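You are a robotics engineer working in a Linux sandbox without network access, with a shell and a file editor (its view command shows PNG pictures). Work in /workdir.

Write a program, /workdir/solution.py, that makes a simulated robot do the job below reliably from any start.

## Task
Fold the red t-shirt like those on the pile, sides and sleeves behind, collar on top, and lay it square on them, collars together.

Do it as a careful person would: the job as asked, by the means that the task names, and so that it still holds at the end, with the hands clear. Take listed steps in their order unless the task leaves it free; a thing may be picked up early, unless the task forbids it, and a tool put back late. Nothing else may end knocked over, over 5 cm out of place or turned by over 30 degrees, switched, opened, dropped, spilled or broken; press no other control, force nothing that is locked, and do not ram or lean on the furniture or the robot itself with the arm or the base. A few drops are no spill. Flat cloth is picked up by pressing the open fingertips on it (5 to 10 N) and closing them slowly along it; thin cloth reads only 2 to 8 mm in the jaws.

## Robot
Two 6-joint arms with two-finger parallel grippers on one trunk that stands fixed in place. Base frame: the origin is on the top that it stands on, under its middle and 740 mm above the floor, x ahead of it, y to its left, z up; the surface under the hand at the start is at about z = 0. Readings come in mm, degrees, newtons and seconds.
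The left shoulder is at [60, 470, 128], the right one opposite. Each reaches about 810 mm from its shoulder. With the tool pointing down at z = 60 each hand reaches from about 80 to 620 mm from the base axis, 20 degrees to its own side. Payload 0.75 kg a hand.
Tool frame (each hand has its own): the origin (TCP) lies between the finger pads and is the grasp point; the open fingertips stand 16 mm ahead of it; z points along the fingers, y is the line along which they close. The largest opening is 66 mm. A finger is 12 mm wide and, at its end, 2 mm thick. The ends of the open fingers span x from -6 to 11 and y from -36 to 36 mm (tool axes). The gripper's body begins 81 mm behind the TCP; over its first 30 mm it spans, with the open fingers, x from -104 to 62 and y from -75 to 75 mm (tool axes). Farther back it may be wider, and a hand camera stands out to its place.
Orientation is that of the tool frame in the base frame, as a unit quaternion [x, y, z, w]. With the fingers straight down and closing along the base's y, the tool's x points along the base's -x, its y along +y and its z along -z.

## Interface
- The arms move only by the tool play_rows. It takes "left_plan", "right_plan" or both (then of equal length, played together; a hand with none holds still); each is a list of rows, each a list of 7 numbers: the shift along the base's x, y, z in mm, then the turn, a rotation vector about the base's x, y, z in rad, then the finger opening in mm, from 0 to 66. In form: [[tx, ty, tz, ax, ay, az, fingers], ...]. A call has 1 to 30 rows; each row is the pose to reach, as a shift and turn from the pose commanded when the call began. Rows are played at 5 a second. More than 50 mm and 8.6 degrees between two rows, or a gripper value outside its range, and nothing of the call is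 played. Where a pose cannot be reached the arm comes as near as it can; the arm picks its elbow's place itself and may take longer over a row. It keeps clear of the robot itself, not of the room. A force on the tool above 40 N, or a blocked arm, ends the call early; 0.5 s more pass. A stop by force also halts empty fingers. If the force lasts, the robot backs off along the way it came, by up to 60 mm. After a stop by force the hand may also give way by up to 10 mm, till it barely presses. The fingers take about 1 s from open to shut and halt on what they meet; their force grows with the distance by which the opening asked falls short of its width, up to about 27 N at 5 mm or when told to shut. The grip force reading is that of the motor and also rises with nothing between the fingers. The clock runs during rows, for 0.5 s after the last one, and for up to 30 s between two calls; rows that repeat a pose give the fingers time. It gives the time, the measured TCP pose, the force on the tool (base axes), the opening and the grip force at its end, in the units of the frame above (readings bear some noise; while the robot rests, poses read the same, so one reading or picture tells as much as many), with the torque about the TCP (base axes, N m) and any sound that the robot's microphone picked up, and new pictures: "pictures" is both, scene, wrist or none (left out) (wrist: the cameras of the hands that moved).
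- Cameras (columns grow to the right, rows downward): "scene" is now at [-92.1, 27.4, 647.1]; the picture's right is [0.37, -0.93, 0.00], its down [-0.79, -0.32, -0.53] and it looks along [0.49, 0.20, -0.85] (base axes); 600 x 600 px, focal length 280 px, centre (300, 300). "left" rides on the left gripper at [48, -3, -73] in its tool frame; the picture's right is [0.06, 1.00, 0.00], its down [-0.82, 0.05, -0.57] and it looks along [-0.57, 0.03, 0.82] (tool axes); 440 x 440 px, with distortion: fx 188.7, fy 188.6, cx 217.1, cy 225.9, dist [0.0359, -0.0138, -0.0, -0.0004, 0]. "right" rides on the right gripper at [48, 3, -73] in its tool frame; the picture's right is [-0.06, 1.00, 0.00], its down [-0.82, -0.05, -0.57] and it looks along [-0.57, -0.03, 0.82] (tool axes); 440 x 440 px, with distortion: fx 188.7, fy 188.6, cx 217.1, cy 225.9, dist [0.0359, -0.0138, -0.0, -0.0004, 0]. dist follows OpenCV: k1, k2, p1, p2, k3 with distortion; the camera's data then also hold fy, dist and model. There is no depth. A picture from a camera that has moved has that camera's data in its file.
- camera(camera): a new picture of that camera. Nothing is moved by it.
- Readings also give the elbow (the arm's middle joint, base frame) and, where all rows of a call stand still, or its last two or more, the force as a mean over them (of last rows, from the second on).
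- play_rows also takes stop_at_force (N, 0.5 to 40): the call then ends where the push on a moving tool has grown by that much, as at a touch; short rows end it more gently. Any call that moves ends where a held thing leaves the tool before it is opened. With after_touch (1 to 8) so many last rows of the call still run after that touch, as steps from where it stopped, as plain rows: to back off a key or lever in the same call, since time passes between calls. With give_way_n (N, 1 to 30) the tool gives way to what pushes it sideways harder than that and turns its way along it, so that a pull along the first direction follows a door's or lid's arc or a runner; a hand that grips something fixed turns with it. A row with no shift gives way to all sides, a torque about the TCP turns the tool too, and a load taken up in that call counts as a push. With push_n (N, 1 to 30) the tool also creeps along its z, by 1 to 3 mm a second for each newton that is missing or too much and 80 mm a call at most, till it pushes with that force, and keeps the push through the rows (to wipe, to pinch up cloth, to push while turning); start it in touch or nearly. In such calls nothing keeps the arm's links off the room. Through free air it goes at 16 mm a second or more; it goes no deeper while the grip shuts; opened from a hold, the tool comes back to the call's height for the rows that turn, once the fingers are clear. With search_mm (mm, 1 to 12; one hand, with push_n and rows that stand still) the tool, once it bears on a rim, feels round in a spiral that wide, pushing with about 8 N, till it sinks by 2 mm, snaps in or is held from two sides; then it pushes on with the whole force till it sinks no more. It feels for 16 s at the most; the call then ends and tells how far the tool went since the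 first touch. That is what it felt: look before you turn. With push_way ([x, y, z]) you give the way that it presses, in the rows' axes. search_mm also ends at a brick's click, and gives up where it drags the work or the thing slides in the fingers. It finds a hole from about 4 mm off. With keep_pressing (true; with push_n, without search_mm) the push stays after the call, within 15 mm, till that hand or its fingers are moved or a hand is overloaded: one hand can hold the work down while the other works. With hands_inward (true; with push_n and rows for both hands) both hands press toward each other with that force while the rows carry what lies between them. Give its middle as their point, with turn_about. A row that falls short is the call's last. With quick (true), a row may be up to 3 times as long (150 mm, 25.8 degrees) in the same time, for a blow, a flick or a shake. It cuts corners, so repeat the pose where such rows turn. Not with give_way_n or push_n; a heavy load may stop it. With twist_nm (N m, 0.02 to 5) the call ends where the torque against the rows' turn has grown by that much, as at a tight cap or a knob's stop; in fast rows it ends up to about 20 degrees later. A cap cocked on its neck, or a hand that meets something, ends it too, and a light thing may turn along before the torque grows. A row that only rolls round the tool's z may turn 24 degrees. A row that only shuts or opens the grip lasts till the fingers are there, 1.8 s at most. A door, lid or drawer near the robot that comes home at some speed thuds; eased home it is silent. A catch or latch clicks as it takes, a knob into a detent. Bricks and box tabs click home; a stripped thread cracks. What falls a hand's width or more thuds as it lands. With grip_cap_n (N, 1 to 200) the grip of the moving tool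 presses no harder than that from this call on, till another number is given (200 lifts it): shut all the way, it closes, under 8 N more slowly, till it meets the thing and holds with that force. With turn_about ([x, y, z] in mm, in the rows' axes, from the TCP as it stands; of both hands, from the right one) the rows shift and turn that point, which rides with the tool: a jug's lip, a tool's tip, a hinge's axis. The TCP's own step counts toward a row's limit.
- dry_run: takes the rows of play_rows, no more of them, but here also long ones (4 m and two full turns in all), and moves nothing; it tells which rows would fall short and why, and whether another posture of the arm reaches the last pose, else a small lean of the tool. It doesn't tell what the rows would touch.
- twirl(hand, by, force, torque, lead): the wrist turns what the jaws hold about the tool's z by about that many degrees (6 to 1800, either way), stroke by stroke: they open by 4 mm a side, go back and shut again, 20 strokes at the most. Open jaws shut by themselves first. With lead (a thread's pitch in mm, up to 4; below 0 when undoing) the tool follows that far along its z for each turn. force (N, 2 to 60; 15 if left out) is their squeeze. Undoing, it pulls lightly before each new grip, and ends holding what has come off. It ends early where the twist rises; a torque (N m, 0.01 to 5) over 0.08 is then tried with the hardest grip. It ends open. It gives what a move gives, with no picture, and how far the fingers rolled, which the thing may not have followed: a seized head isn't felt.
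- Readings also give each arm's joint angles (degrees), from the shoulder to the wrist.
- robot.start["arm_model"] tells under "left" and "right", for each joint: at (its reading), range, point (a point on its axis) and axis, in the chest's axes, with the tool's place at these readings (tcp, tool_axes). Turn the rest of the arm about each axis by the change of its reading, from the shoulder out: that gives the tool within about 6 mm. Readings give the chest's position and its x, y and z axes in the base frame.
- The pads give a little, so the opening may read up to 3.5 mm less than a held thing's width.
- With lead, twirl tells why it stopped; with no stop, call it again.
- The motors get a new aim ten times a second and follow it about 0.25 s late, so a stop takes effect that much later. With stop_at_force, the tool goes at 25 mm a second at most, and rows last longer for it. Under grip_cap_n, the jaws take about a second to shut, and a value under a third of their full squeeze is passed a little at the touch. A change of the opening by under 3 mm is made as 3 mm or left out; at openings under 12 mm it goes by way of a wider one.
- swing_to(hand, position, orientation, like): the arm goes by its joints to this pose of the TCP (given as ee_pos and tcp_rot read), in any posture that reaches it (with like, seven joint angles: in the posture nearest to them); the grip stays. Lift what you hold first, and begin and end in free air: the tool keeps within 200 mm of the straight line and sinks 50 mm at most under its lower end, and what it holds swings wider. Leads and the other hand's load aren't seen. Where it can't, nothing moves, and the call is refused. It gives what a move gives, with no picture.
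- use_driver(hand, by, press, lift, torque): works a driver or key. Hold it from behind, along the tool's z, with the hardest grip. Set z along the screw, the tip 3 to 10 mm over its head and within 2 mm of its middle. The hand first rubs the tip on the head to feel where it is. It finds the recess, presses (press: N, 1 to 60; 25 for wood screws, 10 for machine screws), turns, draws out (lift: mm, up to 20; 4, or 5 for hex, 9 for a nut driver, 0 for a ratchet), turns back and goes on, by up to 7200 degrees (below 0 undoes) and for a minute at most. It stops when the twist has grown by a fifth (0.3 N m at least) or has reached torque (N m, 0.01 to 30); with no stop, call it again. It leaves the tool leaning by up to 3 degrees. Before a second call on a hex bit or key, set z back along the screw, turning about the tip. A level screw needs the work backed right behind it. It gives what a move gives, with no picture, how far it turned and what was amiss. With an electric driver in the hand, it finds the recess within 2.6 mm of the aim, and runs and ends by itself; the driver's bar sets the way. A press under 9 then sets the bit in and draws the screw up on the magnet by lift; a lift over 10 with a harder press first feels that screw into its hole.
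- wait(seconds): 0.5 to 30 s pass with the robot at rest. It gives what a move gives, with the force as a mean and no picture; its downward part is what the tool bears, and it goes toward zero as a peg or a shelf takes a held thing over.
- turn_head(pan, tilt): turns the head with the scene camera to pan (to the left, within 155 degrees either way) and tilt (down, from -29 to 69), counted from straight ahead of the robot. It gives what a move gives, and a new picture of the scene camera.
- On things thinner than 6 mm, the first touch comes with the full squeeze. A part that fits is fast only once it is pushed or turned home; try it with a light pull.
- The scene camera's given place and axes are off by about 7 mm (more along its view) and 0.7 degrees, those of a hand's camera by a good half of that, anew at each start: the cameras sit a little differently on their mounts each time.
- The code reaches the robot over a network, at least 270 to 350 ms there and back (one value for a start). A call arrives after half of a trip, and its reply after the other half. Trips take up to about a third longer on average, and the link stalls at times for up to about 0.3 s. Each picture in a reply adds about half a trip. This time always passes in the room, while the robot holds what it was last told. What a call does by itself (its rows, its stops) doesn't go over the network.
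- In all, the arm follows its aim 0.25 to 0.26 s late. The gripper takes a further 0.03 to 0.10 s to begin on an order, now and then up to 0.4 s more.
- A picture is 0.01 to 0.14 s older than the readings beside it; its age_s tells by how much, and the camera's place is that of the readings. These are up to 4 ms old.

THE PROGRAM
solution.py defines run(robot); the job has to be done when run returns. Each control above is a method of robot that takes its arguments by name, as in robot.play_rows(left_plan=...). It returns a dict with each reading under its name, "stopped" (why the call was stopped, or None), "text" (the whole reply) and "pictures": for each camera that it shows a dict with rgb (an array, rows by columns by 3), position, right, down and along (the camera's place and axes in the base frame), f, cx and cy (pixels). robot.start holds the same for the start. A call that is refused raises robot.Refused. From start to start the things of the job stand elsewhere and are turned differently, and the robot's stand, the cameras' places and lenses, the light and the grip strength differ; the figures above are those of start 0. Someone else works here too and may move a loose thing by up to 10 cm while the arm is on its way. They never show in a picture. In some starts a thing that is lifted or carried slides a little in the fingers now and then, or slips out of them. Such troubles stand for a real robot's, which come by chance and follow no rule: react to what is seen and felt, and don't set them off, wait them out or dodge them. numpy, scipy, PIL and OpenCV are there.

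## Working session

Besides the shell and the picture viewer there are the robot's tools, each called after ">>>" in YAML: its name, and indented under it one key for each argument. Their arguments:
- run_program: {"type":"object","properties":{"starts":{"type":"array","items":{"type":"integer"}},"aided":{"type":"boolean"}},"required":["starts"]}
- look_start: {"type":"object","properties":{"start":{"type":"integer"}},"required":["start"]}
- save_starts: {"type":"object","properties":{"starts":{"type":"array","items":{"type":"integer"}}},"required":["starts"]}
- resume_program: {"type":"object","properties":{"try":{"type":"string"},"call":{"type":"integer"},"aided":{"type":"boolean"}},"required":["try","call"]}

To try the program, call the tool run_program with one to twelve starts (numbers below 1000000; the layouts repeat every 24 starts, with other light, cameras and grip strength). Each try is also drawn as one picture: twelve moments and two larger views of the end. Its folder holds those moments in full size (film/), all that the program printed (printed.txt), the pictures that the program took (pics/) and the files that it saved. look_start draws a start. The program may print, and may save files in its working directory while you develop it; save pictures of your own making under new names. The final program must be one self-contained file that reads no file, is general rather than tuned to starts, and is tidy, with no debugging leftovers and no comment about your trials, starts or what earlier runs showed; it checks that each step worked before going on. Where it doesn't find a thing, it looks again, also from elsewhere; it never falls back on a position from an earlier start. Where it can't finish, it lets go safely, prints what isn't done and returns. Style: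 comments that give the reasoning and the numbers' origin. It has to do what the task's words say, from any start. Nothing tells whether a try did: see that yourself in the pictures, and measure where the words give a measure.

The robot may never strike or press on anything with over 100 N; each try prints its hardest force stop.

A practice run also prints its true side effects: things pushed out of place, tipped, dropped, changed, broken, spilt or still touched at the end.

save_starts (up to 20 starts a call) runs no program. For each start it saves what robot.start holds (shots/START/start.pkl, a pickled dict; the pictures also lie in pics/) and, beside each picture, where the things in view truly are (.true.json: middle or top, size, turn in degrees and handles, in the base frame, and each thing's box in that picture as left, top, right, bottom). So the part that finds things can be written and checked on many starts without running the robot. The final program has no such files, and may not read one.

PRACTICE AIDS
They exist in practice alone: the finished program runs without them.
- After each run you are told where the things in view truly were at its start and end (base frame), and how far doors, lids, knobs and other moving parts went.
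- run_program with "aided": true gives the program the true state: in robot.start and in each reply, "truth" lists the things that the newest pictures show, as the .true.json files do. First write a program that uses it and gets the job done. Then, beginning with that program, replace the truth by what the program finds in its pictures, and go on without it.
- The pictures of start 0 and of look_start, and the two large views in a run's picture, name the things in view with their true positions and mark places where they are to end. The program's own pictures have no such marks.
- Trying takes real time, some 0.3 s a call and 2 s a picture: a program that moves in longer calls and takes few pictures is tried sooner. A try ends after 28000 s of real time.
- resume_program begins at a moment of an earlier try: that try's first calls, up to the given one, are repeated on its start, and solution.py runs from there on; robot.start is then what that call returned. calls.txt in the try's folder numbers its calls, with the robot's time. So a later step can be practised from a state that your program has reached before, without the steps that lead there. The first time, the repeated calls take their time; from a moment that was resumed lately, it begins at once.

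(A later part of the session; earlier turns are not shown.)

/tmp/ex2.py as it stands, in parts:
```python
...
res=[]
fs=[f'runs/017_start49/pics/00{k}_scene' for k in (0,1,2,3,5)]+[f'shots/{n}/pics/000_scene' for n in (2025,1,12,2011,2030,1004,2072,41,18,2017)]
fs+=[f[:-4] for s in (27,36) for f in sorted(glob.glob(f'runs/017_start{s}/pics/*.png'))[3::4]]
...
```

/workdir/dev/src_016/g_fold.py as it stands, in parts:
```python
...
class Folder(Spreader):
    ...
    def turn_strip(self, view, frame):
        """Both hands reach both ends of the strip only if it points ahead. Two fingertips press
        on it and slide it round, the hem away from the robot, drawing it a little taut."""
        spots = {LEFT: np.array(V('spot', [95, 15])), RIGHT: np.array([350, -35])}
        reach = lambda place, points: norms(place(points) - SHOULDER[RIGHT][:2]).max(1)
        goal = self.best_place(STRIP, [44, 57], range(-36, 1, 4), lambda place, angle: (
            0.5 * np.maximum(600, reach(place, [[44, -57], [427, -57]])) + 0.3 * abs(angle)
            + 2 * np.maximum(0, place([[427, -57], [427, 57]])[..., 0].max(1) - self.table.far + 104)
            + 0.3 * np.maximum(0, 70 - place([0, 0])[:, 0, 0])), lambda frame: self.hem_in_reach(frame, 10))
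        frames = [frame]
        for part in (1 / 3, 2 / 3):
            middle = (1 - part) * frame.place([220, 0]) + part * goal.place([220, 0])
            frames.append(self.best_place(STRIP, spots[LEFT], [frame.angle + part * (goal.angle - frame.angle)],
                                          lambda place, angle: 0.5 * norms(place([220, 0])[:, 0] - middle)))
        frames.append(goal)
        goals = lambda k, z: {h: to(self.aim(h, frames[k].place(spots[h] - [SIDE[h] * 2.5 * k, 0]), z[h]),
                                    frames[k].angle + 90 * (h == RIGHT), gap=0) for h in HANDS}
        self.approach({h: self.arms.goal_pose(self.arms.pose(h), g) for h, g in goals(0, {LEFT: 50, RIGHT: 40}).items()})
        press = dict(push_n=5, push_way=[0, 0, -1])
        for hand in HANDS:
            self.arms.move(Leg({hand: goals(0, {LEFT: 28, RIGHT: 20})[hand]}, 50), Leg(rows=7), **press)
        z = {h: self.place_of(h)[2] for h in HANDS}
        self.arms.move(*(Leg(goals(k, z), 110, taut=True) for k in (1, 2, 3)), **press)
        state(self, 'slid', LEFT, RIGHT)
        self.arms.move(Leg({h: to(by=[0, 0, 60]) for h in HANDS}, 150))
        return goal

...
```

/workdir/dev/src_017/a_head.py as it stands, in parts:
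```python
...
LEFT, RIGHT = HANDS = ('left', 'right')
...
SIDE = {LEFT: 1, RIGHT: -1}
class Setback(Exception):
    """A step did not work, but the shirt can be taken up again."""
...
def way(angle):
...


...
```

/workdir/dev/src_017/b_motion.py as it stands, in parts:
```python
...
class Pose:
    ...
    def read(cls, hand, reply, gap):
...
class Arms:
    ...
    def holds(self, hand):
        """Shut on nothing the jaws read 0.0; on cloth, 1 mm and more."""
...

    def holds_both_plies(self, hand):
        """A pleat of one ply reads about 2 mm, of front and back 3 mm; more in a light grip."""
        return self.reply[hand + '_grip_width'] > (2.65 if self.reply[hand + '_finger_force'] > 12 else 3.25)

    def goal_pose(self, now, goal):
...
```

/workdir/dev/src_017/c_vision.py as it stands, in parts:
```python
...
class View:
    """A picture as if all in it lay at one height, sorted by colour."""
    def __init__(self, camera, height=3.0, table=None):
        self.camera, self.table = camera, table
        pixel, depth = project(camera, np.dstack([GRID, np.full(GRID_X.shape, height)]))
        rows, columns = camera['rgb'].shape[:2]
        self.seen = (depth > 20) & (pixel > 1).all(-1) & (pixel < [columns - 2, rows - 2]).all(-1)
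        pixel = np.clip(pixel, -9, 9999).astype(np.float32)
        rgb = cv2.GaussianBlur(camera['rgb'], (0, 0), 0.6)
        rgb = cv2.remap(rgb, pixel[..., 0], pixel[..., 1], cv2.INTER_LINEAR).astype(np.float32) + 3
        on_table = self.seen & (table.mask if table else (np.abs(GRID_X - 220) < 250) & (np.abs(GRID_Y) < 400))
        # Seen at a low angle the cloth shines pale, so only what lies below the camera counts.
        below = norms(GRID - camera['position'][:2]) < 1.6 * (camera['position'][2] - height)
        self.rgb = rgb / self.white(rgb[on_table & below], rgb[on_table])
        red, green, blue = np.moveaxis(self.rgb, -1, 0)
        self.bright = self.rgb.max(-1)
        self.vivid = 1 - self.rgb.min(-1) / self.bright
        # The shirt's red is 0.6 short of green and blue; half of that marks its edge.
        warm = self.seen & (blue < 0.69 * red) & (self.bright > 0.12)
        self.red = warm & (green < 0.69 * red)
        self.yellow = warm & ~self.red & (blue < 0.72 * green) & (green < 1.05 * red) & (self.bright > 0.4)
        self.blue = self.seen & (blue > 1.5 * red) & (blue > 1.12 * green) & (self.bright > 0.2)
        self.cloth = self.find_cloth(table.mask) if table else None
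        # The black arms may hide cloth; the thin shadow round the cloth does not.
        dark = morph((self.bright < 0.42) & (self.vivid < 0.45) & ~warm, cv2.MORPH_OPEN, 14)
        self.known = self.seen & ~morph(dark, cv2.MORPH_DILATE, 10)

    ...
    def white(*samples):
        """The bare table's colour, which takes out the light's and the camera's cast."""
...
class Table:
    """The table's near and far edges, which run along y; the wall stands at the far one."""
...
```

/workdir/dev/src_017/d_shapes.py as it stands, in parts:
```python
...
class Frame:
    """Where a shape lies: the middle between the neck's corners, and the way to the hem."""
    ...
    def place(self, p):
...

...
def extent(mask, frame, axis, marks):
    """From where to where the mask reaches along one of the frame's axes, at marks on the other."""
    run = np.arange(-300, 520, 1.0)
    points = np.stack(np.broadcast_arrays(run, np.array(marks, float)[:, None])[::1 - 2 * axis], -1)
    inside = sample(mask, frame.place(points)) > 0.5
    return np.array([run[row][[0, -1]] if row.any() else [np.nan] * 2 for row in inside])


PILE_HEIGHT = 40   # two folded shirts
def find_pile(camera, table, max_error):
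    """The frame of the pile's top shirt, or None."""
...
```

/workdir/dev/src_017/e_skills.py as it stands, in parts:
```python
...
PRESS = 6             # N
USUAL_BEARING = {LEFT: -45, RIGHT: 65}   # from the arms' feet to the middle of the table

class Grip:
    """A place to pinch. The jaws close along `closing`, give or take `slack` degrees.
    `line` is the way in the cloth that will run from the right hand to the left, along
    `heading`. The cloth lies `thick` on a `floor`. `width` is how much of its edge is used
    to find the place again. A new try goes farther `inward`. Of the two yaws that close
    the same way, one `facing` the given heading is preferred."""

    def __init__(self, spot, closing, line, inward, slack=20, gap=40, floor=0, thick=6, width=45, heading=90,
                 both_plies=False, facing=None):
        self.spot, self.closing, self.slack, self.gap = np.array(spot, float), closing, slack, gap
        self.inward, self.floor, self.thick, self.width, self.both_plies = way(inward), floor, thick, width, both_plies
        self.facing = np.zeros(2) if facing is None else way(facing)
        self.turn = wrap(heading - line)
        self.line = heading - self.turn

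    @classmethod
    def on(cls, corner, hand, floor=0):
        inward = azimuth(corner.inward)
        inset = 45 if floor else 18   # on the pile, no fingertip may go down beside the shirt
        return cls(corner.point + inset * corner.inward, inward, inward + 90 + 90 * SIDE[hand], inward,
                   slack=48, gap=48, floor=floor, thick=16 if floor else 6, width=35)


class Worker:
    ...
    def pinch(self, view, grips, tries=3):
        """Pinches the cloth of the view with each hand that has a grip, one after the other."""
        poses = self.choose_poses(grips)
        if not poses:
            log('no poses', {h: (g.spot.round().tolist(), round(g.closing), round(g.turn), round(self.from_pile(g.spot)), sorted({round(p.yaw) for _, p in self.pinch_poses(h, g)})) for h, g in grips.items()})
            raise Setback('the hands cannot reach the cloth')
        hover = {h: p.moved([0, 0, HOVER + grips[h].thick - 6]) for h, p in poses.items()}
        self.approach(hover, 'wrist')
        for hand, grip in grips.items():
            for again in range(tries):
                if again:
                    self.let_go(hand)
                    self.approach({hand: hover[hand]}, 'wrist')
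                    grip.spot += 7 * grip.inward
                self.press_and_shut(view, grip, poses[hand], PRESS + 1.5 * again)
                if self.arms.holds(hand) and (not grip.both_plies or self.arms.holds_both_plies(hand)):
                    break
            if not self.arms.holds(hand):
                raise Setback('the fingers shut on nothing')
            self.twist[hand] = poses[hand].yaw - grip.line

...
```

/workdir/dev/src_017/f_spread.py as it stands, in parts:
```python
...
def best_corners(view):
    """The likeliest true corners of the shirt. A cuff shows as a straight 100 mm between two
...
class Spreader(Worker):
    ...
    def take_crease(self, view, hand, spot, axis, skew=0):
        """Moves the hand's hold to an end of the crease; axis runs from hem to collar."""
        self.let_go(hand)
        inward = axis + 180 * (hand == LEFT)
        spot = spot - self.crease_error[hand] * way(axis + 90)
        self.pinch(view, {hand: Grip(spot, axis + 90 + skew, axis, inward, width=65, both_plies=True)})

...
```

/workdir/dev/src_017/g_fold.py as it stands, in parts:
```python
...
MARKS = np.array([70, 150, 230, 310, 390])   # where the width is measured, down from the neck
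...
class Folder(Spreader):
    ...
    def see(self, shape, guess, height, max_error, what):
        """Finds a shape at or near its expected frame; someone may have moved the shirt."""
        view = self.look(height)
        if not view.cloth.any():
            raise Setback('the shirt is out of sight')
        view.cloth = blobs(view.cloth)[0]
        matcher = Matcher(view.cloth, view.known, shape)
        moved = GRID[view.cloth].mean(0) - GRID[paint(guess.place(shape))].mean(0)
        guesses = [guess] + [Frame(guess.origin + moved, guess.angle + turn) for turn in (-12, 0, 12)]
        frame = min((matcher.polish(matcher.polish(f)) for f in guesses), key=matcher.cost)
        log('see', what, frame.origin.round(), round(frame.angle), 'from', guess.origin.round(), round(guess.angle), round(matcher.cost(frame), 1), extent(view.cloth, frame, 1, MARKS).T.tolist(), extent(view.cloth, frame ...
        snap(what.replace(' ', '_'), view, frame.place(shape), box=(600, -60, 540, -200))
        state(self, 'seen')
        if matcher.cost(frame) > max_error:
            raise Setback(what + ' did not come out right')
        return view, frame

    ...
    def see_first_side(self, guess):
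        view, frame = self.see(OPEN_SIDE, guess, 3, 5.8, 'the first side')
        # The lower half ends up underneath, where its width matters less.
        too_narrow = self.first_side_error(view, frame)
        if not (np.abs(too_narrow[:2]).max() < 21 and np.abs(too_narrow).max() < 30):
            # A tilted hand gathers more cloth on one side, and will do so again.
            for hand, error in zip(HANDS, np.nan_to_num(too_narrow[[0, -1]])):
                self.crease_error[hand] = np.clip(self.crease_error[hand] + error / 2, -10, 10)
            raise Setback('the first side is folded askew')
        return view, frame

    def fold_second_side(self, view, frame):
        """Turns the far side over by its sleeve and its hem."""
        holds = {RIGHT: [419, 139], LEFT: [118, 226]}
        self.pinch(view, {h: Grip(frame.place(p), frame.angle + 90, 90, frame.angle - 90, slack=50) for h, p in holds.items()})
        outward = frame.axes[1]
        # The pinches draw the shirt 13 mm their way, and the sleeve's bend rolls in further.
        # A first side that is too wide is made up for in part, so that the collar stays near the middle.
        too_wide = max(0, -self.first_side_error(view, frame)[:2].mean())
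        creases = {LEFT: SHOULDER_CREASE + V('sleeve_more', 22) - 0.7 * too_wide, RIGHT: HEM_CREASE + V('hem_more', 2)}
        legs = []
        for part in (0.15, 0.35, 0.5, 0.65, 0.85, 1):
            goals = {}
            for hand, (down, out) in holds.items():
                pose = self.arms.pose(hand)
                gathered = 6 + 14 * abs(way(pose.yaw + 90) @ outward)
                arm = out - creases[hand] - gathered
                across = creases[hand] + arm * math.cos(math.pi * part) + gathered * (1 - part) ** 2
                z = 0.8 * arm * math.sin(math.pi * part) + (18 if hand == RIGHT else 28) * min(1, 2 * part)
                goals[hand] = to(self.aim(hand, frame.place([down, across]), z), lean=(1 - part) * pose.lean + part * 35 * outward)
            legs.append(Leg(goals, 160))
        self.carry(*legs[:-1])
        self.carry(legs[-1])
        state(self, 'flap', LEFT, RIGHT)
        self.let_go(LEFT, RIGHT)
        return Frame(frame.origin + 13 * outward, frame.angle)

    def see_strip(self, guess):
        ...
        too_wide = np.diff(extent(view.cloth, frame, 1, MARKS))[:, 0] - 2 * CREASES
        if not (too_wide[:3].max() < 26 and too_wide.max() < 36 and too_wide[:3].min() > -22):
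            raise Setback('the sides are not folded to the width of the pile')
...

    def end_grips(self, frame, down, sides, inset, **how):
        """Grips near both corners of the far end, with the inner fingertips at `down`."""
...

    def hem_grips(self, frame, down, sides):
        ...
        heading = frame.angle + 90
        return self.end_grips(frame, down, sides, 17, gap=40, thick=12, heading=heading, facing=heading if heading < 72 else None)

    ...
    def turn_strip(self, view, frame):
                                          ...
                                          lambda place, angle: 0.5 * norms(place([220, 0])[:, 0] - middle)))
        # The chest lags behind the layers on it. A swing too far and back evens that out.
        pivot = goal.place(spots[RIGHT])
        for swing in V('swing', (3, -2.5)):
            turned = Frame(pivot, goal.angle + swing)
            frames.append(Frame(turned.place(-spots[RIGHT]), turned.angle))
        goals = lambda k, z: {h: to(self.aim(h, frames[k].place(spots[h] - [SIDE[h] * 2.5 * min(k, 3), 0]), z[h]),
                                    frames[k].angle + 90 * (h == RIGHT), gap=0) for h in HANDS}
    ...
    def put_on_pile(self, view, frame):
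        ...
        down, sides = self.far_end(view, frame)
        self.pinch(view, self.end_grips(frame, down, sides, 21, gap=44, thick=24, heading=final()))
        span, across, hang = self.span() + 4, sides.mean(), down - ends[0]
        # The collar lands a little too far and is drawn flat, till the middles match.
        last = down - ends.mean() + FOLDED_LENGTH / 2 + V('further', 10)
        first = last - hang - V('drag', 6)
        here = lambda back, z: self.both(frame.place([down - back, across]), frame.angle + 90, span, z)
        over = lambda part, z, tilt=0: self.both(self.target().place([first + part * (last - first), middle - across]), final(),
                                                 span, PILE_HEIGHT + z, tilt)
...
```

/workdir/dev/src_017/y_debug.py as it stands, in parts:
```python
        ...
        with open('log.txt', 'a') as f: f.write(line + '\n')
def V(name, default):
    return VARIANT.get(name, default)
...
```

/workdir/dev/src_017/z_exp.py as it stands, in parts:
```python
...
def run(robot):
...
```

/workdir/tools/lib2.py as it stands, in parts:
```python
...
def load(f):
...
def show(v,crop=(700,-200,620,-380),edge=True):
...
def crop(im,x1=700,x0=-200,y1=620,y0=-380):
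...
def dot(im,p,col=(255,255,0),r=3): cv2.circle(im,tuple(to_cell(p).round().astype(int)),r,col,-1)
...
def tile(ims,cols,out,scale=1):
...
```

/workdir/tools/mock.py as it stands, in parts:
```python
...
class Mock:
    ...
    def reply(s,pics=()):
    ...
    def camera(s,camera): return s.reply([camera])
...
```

View /workdir/out/a.png

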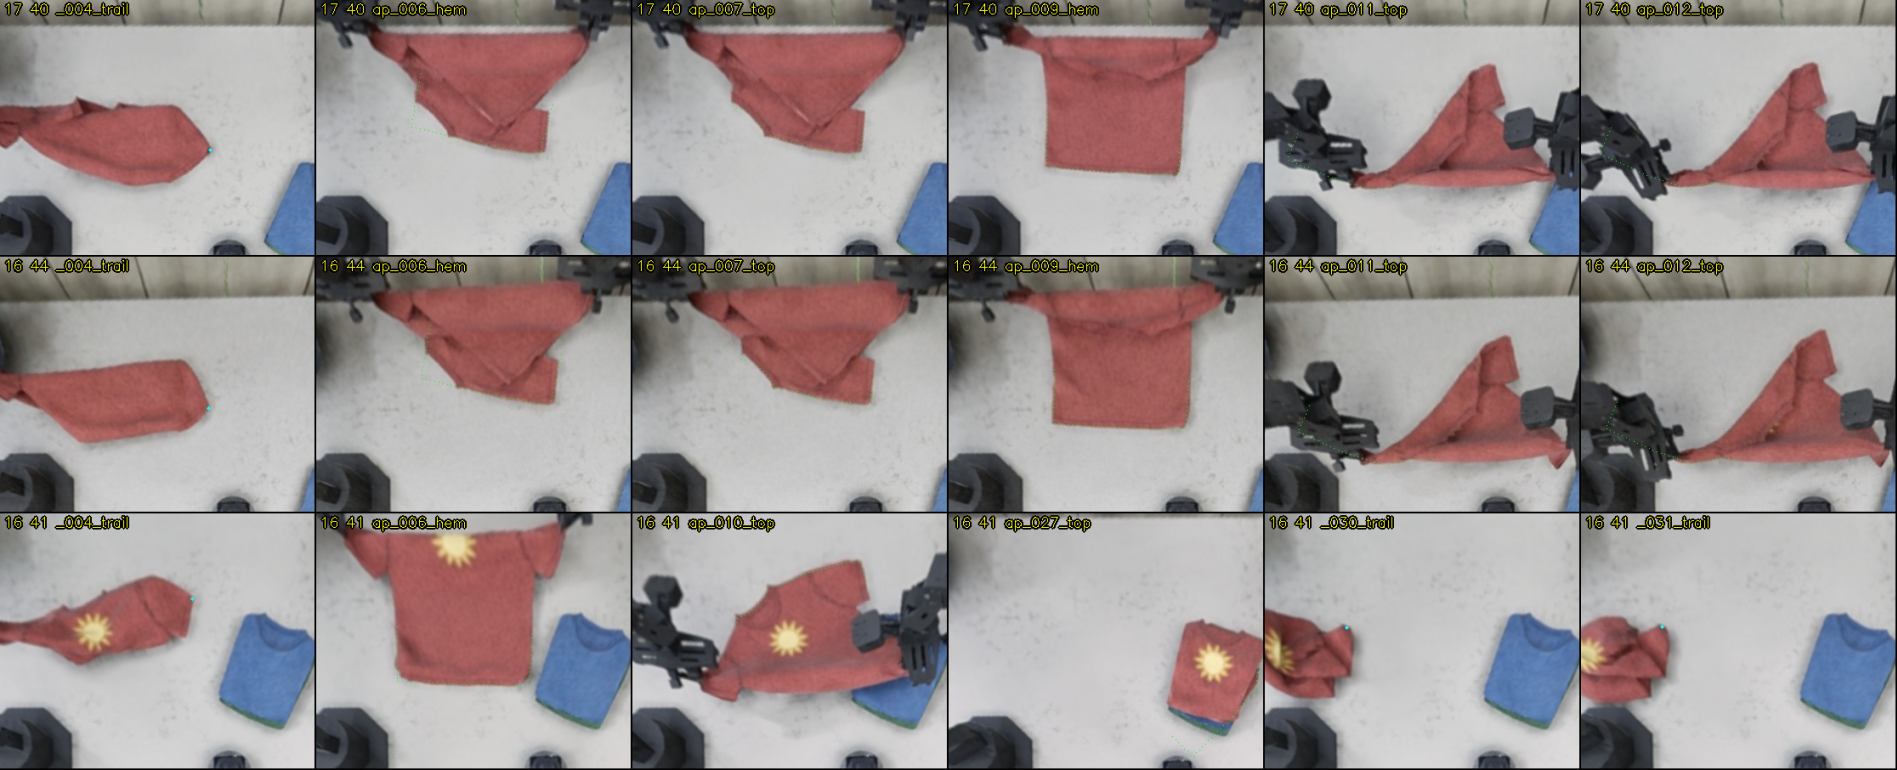

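```bash
cd /workdir; sed -i 's/2072,41,18/2072,18/' /tmp/ex2.py; python3 /tmp/ex2.py | tail -22
```

```text
shots/1/pics/000_scene [0.13 0.19 0.25 0.33] [ 16.  29.  64. 167.] 0.04
shots/12/pics/000_scene [0.1  0.17 0.23 0.31] [  9.  23.  61. 167.] 0.02
shots/2011/pics/000_scene [0.11 0.19 0.25 0.35] [ 16.  30.  76. 170.] 0.0
shots/2030/pics/000_scene [0.11 0.18 0.24 0.33] [ 16.  28.  70. 174.] 0.0
shots/1004/pics/000_scene [0.1  0.16 0.21 0.31] [ 16.  25.  62. 167.] 0.0
shots/2072/pics/000_scene [0.12 0.19 0.25 0.33] [ 15.  28.  66. 162.] 0.0
shots/18/pics/000_scene [0.08 0.15 0.22 0.3 ] [  6.  12.  42. 109.] 0.0
shots/2017/pics/000_scene [0.08 0.12 0.19 0.27] [  5.  10.  33. 102.] 0.0
runs/017_start27/pics/001_scene [0.1  0.17 0.21 0.3 ] [ 13.  21.  51. 153.] 0.0
runs/017_start27/pics/009_right [0.07 0.11 0.12 0.12] [  9.  13.  21. 136.] 0.0
runs/017_start27/pics/021_left [0.06 0.07 0.08 0.09] [  9.  12.  15. 100.] 0.0
runs/017_start27/pics/034_left [0.05 0.08 0.1  0.11] [ 14.  18.  23. 102.] 0.0
runs/017_start27/pics/049_right [0.06 0.06 0.07 0.07] [  4.   9.  13. 120.] 0.01
runs/017_start27/pics/059_right [0.07 0.08 0.08 0.09] [  7.  11.  17. 106.] 0.01
runs/017_start27/pics/068_scene [0.1  0.17 0.21 0.36] [ 12.  22.  54. 155.] 0.0
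runs/017_start36/pics/001_scene [0.1  0.15 0.21 0.28] [ 10.  17.  38. 131.] 0.0
runs/017_start36/pics/009_right [0.07 0.07 0.08 0.09] [  4.   8.  11. 118.] 0.0
runs/017_start36/pics/021_left [0.05 0.06 0.07 0.08] [ 5.  8. 11. 77.] 0.0
runs/017_start36/pics/034_left [0.03 0.06 0.07 0.08] [ 8. 11. 14. 90.] 0.0
runs/017_start36/pics/049_right [0.05 0.05 0.05 0.05] [ 3.  6.  8. 93.] 0.0
runs/017_start36/pics/059_right [0.05 0.06 0.07 0.08] [  4.   7.  11. 105.] 0.0
runs/017_start36/pics/068_scene [0.1  0.15 0.21 0.33] [ 11.  19.  45. 135.] 0.0
```

View /workdir/out/a.png

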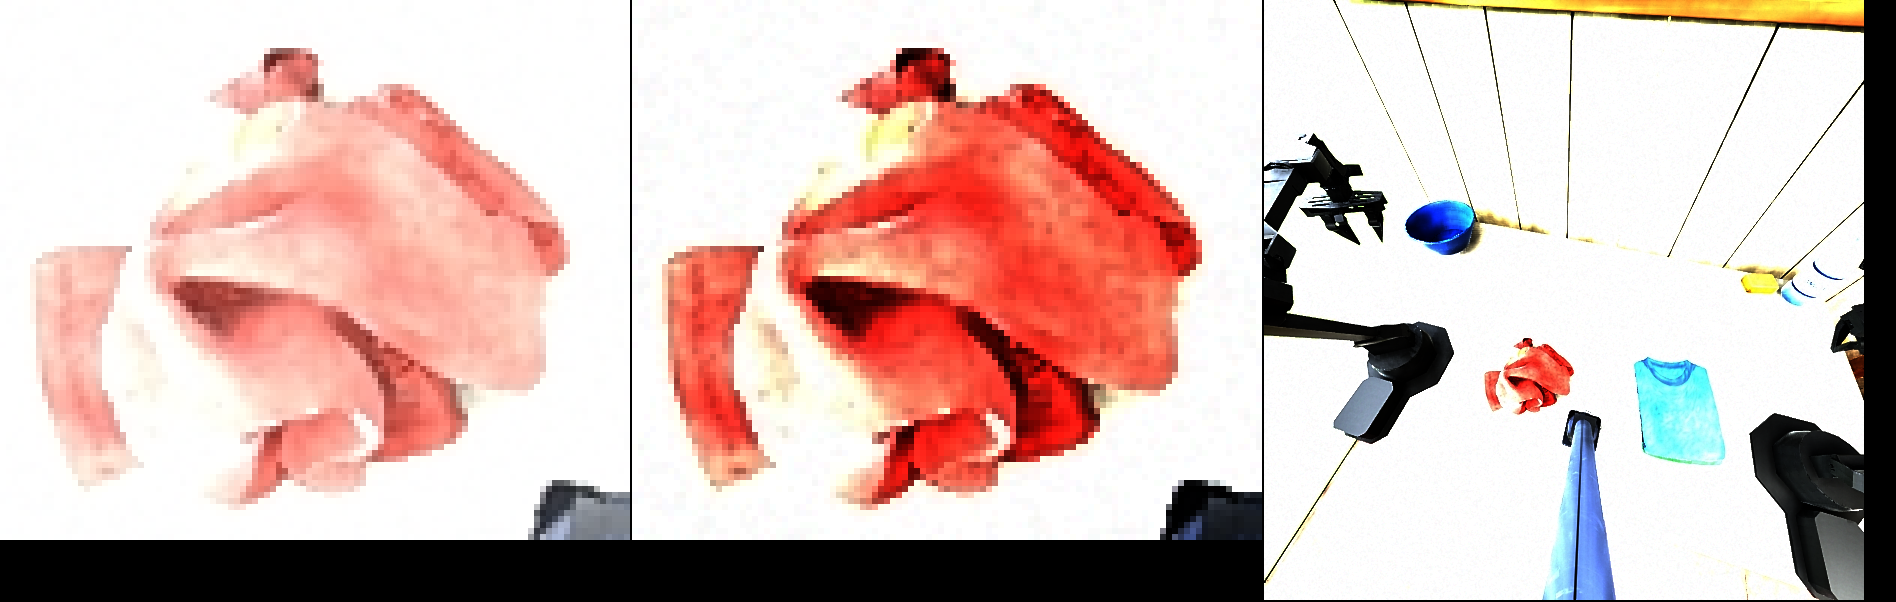

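```bash
cd /workdir; python3 - <<'E'
import re
def sub(f,a,b,n=1):
    s=open(f).read(); assert s.count(a)==n,(f,a,s.count(a)); open(f,'w').write(s.replace(a,b))
# glare
f='src/c_vision.py'
sub(f,"""        self.rgb = rgb / self.white(rgb[on_table & below], rgb[on_table])
""","""        # Glare that burns out half of the picture leaves the cloth pale; a steep curve makes up for it.
        glare = (camera['rgb'].min(-1) > 250).mean() > 0.5
        self.rgb = (rgb / self.white(rgb[on_table & below], rgb[on_table])) ** (4 if glare else 1)
""")
sub(f,"""        self.blue = self.seen""","""        if glare:   # the print is burnt out too, and shows as a hole
            self.yellow = ndimage.binary_fill_holes(self.red) & ~self.red
        self.blue = self.seen""")
# extent without NaN
f='src/d_shapes.py'
sub(f,"""    return np.array([run[row][[0, -1]] if row.any() else [np.nan] * 2 for row in inside])
""","""    if not inside.any(1).all():
        raise Setback('the shirt is not in the shape that it should have')
    return np.array([run[row][[0, -1]] for row in inside])
""")
# thickness of a pinch
f='src/b_motion.py'
sub(f,'''    def holds_both_plies(self, hand):
        """A pleat of one ply reads about 2 mm, of front and back 3 mm; more in a light grip."""
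        return self.reply[hand + '_grip_width'] > (2.65 if self.reply[hand + '_finger_force'] > 12 else 3.25)
''','''    def thickness(self, hand):
        """What the jaws hold, as it reads in a firm grip; in a light one it reads 0.6 mm more."""
        return self.reply[hand + '_grip_width'] - 0.6 * (self.reply[hand + '_finger_force'] < 12)
''')
f='src/e_skills.py'
sub(f,"""USUAL_BEARING =""","""# The least that the jaws read on a pleat of one ply, of front and back, and of these with a flap.
ONE_PLY, TWO_PLIES, FOUR_PLIES = 1.4, 2.65, 3.5
USUAL_BEARING =""")
sub(f,'''to find the place again. A new try goes farther `inward`. Of the two yaws that close
    the same way, one `facing` the given heading is preferred."""''','''to find the place again. If the jaws read under `least`, a new try goes farther `inward`.
    Of the two yaws that close the same way, one `facing` the given heading is preferred."""''')
sub(f,"both_plies=False, facing=None","least=0, facing=None")
sub(f,"self.width, self.both_plies = way(inward), floor, thick, width, both_plies","self.width, self.least = way(inward), floor, thick, width, least")
sub(f,"if self.arms.holds(hand) and (not grip.both_plies or self.arms.holds_both_plies(hand)):","if self.arms.holds(hand) and self.arms.thickness(hand) > grip.least:")
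sub(f,"inward, slack=20, gap=40","inward, slack=20, gap=40")
sub(f,"least=0, facing","least=-1, facing")
sub(f,"least=-1, facing","least=0, facing")
f='src/f_spread.py'
sub(f,"width=65, both_plies=True","width=65, least=TWO_PLIES")
f='src/g_fold.py'
sub(f,"extent(view.cloth, frame, 1, MARKS).T.tolist(), extent(view.cloth, frame, 0, [-60, 0, 60]).T.tolist())","log_extent(view.cloth, frame, 1, MARKS), log_extent(view.cloth, frame, 0, [-60, 0, 60]))")
sub(f,"""        if not (np.abs(too_narrow[:2]).max() < 21 and np.abs(too_narrow).max() < 30):
""","""        if too_narrow[:2].min() < -17 or np.abs(too_narrow).max() > 29:
""")
sub(f,"""        # The lower half ends up underneath, where its width matters less.
""","""        # The shoulder spreads when the shirt is turned over, so there it had better be narrow than wide.
""")
sub(f,"np.nan_to_num(too_narrow[[0, -1]])","too_narrow[[0, -1]]")
sub(f,"if not (too_wide[:3].max() < 26 and too_wide.max() < 36 and too_wide[:3].min() > -22):","if too_wide[:3].max() > 26 or too_wide.max() > 36 or too_wide[:3].min() < -28:")
sub(f,"""        # The chest lags behind the layers on it. A swing too far and back evens that out.
        pivot = goal.place(spots[RIGHT])
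        for swing in V('swing', (3, -2.5)):
            turned = Frame(pivot, goal.angle + swing)
            frames.append(Frame(turned.place(-spots[RIGHT]), turned.angle))
""","""        frames.append(goal)
""")
sub(f,"[SIDE[h] * 2.5 * min(k, 3), 0]","[SIDE[h] * 2.5 * k, 0]")
sub(f,"17, gap=40, thick=12, heading=heading, facing=heading if heading < 72 else None)","17, gap=40, thick=12, least=ONE_PLY, heading=heading,\n                              facing=heading if heading < 72 else None)")
sub(f,"""        self.pinch(view, self.end_grips(frame, down, sides, 21, gap=44, thick=24, heading=final()))
""","""        # A flap that the jaws miss would sag and open the side, so they go well onto the upper half.
        self.pinch(view, self.end_grips(frame, down, sides, V('inset', 29), gap=44, thick=24, least=FOUR_PLIES, heading=final()))
""")
sub(f,"V('further', 10)","V('further', 16)")
sub(f,"middle - across]), final()","middle - across - 3]), final()")
sub(f,"V('sleeve_more', 22)","V('sleeve_more', 21)")
f='src/y_debug.py'
sub(f,"def V(name","""def log_extent(mask, frame, axis, marks):
    out = []
    for m in marks:
        try: out.append(extent(mask, frame, axis, [m])[0])
        except Setback: out.append([np.nan] * 2)
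    return np.array(out).T.tolist()
def V(name""")
E
diff dev/src_016/g_fold.py src/g_fold.py | head -120; cat > /tmp/p49.py <<'E'
exec(open('/workdir/tools/lib2.py').read())
c=load('runs/017_start49/pics/001_scene'); T=Table(View(c)); print(T.near,T.far)
c=load('runs/017_start49/pics/002_scene')
p=find_pile(c,T,5); print(p and (p.origin,p.angle,p.place([108,0])))
v=View(c,PILE_HEIGHT,T)
im=show(v); im2=im.copy(); im2[v.blue]=(0,255,0)
v=View(c,3,T); im=show(v)
for k in best_corners(v)[:1]: dot(im,k.point)
tile([crop(im),crop(im2)],3,'out/a.png',1.3)
E
python3 /tmp/p49.py
```

```text
10a11,14
>     def __init__(self, robot):
>         super().__init__(robot)
>         self.landing_error = np.zeros(3)   # down, across and turn, in the pile's frame
> 
21c25
<         log('see', what, frame.origin.round(), round(frame.angle), 'from', guess.origin.round(), round(guess.angle), round(matcher.cost(frame), 1), extent(view.cloth, frame, 1, MARKS).T.tolist(), extent(view.cloth, frame, 0, [-60, 0, 60]).T.tolist())
---
>         log('see', what, frame.origin.round(), round(frame.angle), 'from', guess.origin.round(), round(guess.angle), round(matcher.cost(frame), 1), log_extent(view.cloth, frame, 1, MARKS), log_extent(view.cloth, frame, 0, [-60, 0, 60]))
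72a77,80
>     @staticmethod
>     def first_side_error(view, frame):
>         return extent(view.cloth, frame, 1, MARKS)[:, 0] + CREASES
> 
75,77c83,88
<         # The hem ends up underneath, so it may be narrower than planned.
<         too_narrow = extent(view.cloth, frame, 1, MARKS)[:, 0] + CREASES
<         if not (too_narrow.min() > -20 and too_narrow[:3].max() < 20 and too_narrow.max() < 27):
---
>         # The shoulder spreads when the shirt is turned over, so there it had better be narrow than wide.
>         too_narrow = self.first_side_error(view, frame)
>         if too_narrow[:2].min() < -17 or np.abs(too_narrow).max() > 29:
>             # A tilted hand gathers more cloth on one side, and will do so again.
>             for hand, error in zip(HANDS, too_narrow[[0, -1]]):
>                 self.crease_error[hand] = np.clip(self.crease_error[hand] + error / 2, -10, 10)
87c98,100
<         creases = {LEFT: SHOULDER_CREASE + V('sleeve_more', 19), RIGHT: HEM_CREASE + V('hem_more', 2)}
---
>         # A first side that is too wide is made up for in part, so that the collar stays near the middle.
>         too_wide = max(0, -self.first_side_error(view, frame)[:2].mean())
>         creases = {LEFT: SHOULDER_CREASE + V('sleeve_more', 21) - 0.7 * too_wide, RIGHT: HEM_CREASE + V('hem_more', 2)}
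108c121
<         if not (too_wide[:3].max() < 26 and too_wide.max() < 36 and too_wide[:3].min() > -22):
---
>         if too_wide[:3].max() > 26 or too_wide.max() > 36 or too_wide[:3].min() < -28:
115c128
<                            frame.angle + 180, slack=12, width=55, **how)
---
>                            frame.angle + 180 + 45 * SIDE[hand], slack=12, width=55, **how)
122c135,136
<         return self.end_grips(frame, down, sides, 17, gap=40, thick=12, heading=heading, facing=heading if heading < 72 else None)
---
>         return self.end_grips(frame, down, sides, 17, gap=40, thick=12, least=ONE_PLY, heading=heading,
>                               facing=heading if heading < 72 else None)
150c164
<         self.arms.move(*(Leg(goals(k, z), 110, taut=True) for k in (1, 2, 3)), **press)
---
>         self.arms.move(*(Leg(goals(k, z), 110, rows=3, taut=True) for k in range(1, len(frames))), **press)
178a193,198
>     def target(self):
>         """Where to lay the shirt: on the pile, less what an earlier laying has missed it by."""
>         middle = np.array([FOLDED_LENGTH / 2, 0])
>         turned = Frame(self.pile.place(middle - self.landing_error[:2]), self.pile.angle - self.landing_error[2])
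>         return Frame(turned.place(-middle), turned.angle)
> 
181c201
<         final = wrap(self.pile.angle + 180) + 90
---
>         final = lambda: wrap(self.target().angle + 180) + 90
185c205,206
<         self.pinch(view, self.end_grips(frame, down, sides, 21, gap=44, thick=24, heading=final))
---
>         # A flap that the jaws miss would sag and open the side, so they go well onto the upper half.
>         self.pinch(view, self.end_grips(frame, down, sides, V('inset', 29), gap=44, thick=24, least=FOUR_PLIES, heading=final()))
188c209
<         last = down - ends.mean() + FOLDED_LENGTH / 2 + V('further', 8)
---
>         last = down - ends.mean() + FOLDED_LENGTH / 2 + V('further', 16)
191c212
<         over = lambda part, z, tilt=0: self.both(self.pile.place([first + part * (last - first), middle - across]), final,
---
>         over = lambda part, z, tilt=0: self.both(self.target().place([first + part * (last - first), middle - across - 3]), final(),
197,200c218,225
<         tilt = V('final_lean', 35)
<         self.carry(Leg(over(0, hang + 5), 60), Leg(over(0.3, 0.82 * hang, 0.3 * tilt), 110),
<                    Leg(over(0.62, 0.56 * hang, 0.7 * tilt), 130), Leg(over(0.85, 0.34 * hang, tilt), 130))
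<         self.carry(Leg(over(0.96, 38, tilt), 100), Leg(over(1, V('final_z', 18), tilt), 60))
---
>         pile = self.pile_now(3.5)
>         log('pile now', self.pile.local(pile.origin).round(), round(wrap(pile.angle - self.pile.angle)))
>         if dist(pile.origin, self.pile.origin) > 20:   # someone has moved it meanwhile
>             self.arms.room.pile = pile
>             self.carry(Leg(over(0, hang + 35), 80, taut=True, ease=True))
>         self.carry(Leg(over(0, hang + 5), 60), Leg(over(0.3, 0.82 * hang, 10), 110),
>                    Leg(over(0.62, 0.56 * hang, 25), 130), Leg(over(0.85, 0.34 * hang, 35), 130))
>         self.carry(Leg(over(0.96, 38, 35), 100), Leg(over(1, V('final_z', 18), 35), 60), pictures='scene')
201a227
>         snap('held', self.look(PILE_HEIGHT + 21), self.pile.place(FOLDED), around=self.pile.place([108, 0]))
203,204c229
<         # The hands draw back as they open, or the front fingers would push a wrinkle into the chest.
<         self.let_go(LEFT, RIGHT, aside=V('back', 0) * self.pile.axes[0])
---
>         self.let_go(LEFT, RIGHT)
222a248,249
>             # Part of a miss is chance; the part that the arms' own errors make will come again.
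>             self.landing_error += 0.6 * np.clip([*off.mean(0), wrap(frame.angle - self.pile.angle)], [-20, -20, -8], [20, 20, 8])
-218.0 624.0
None
```

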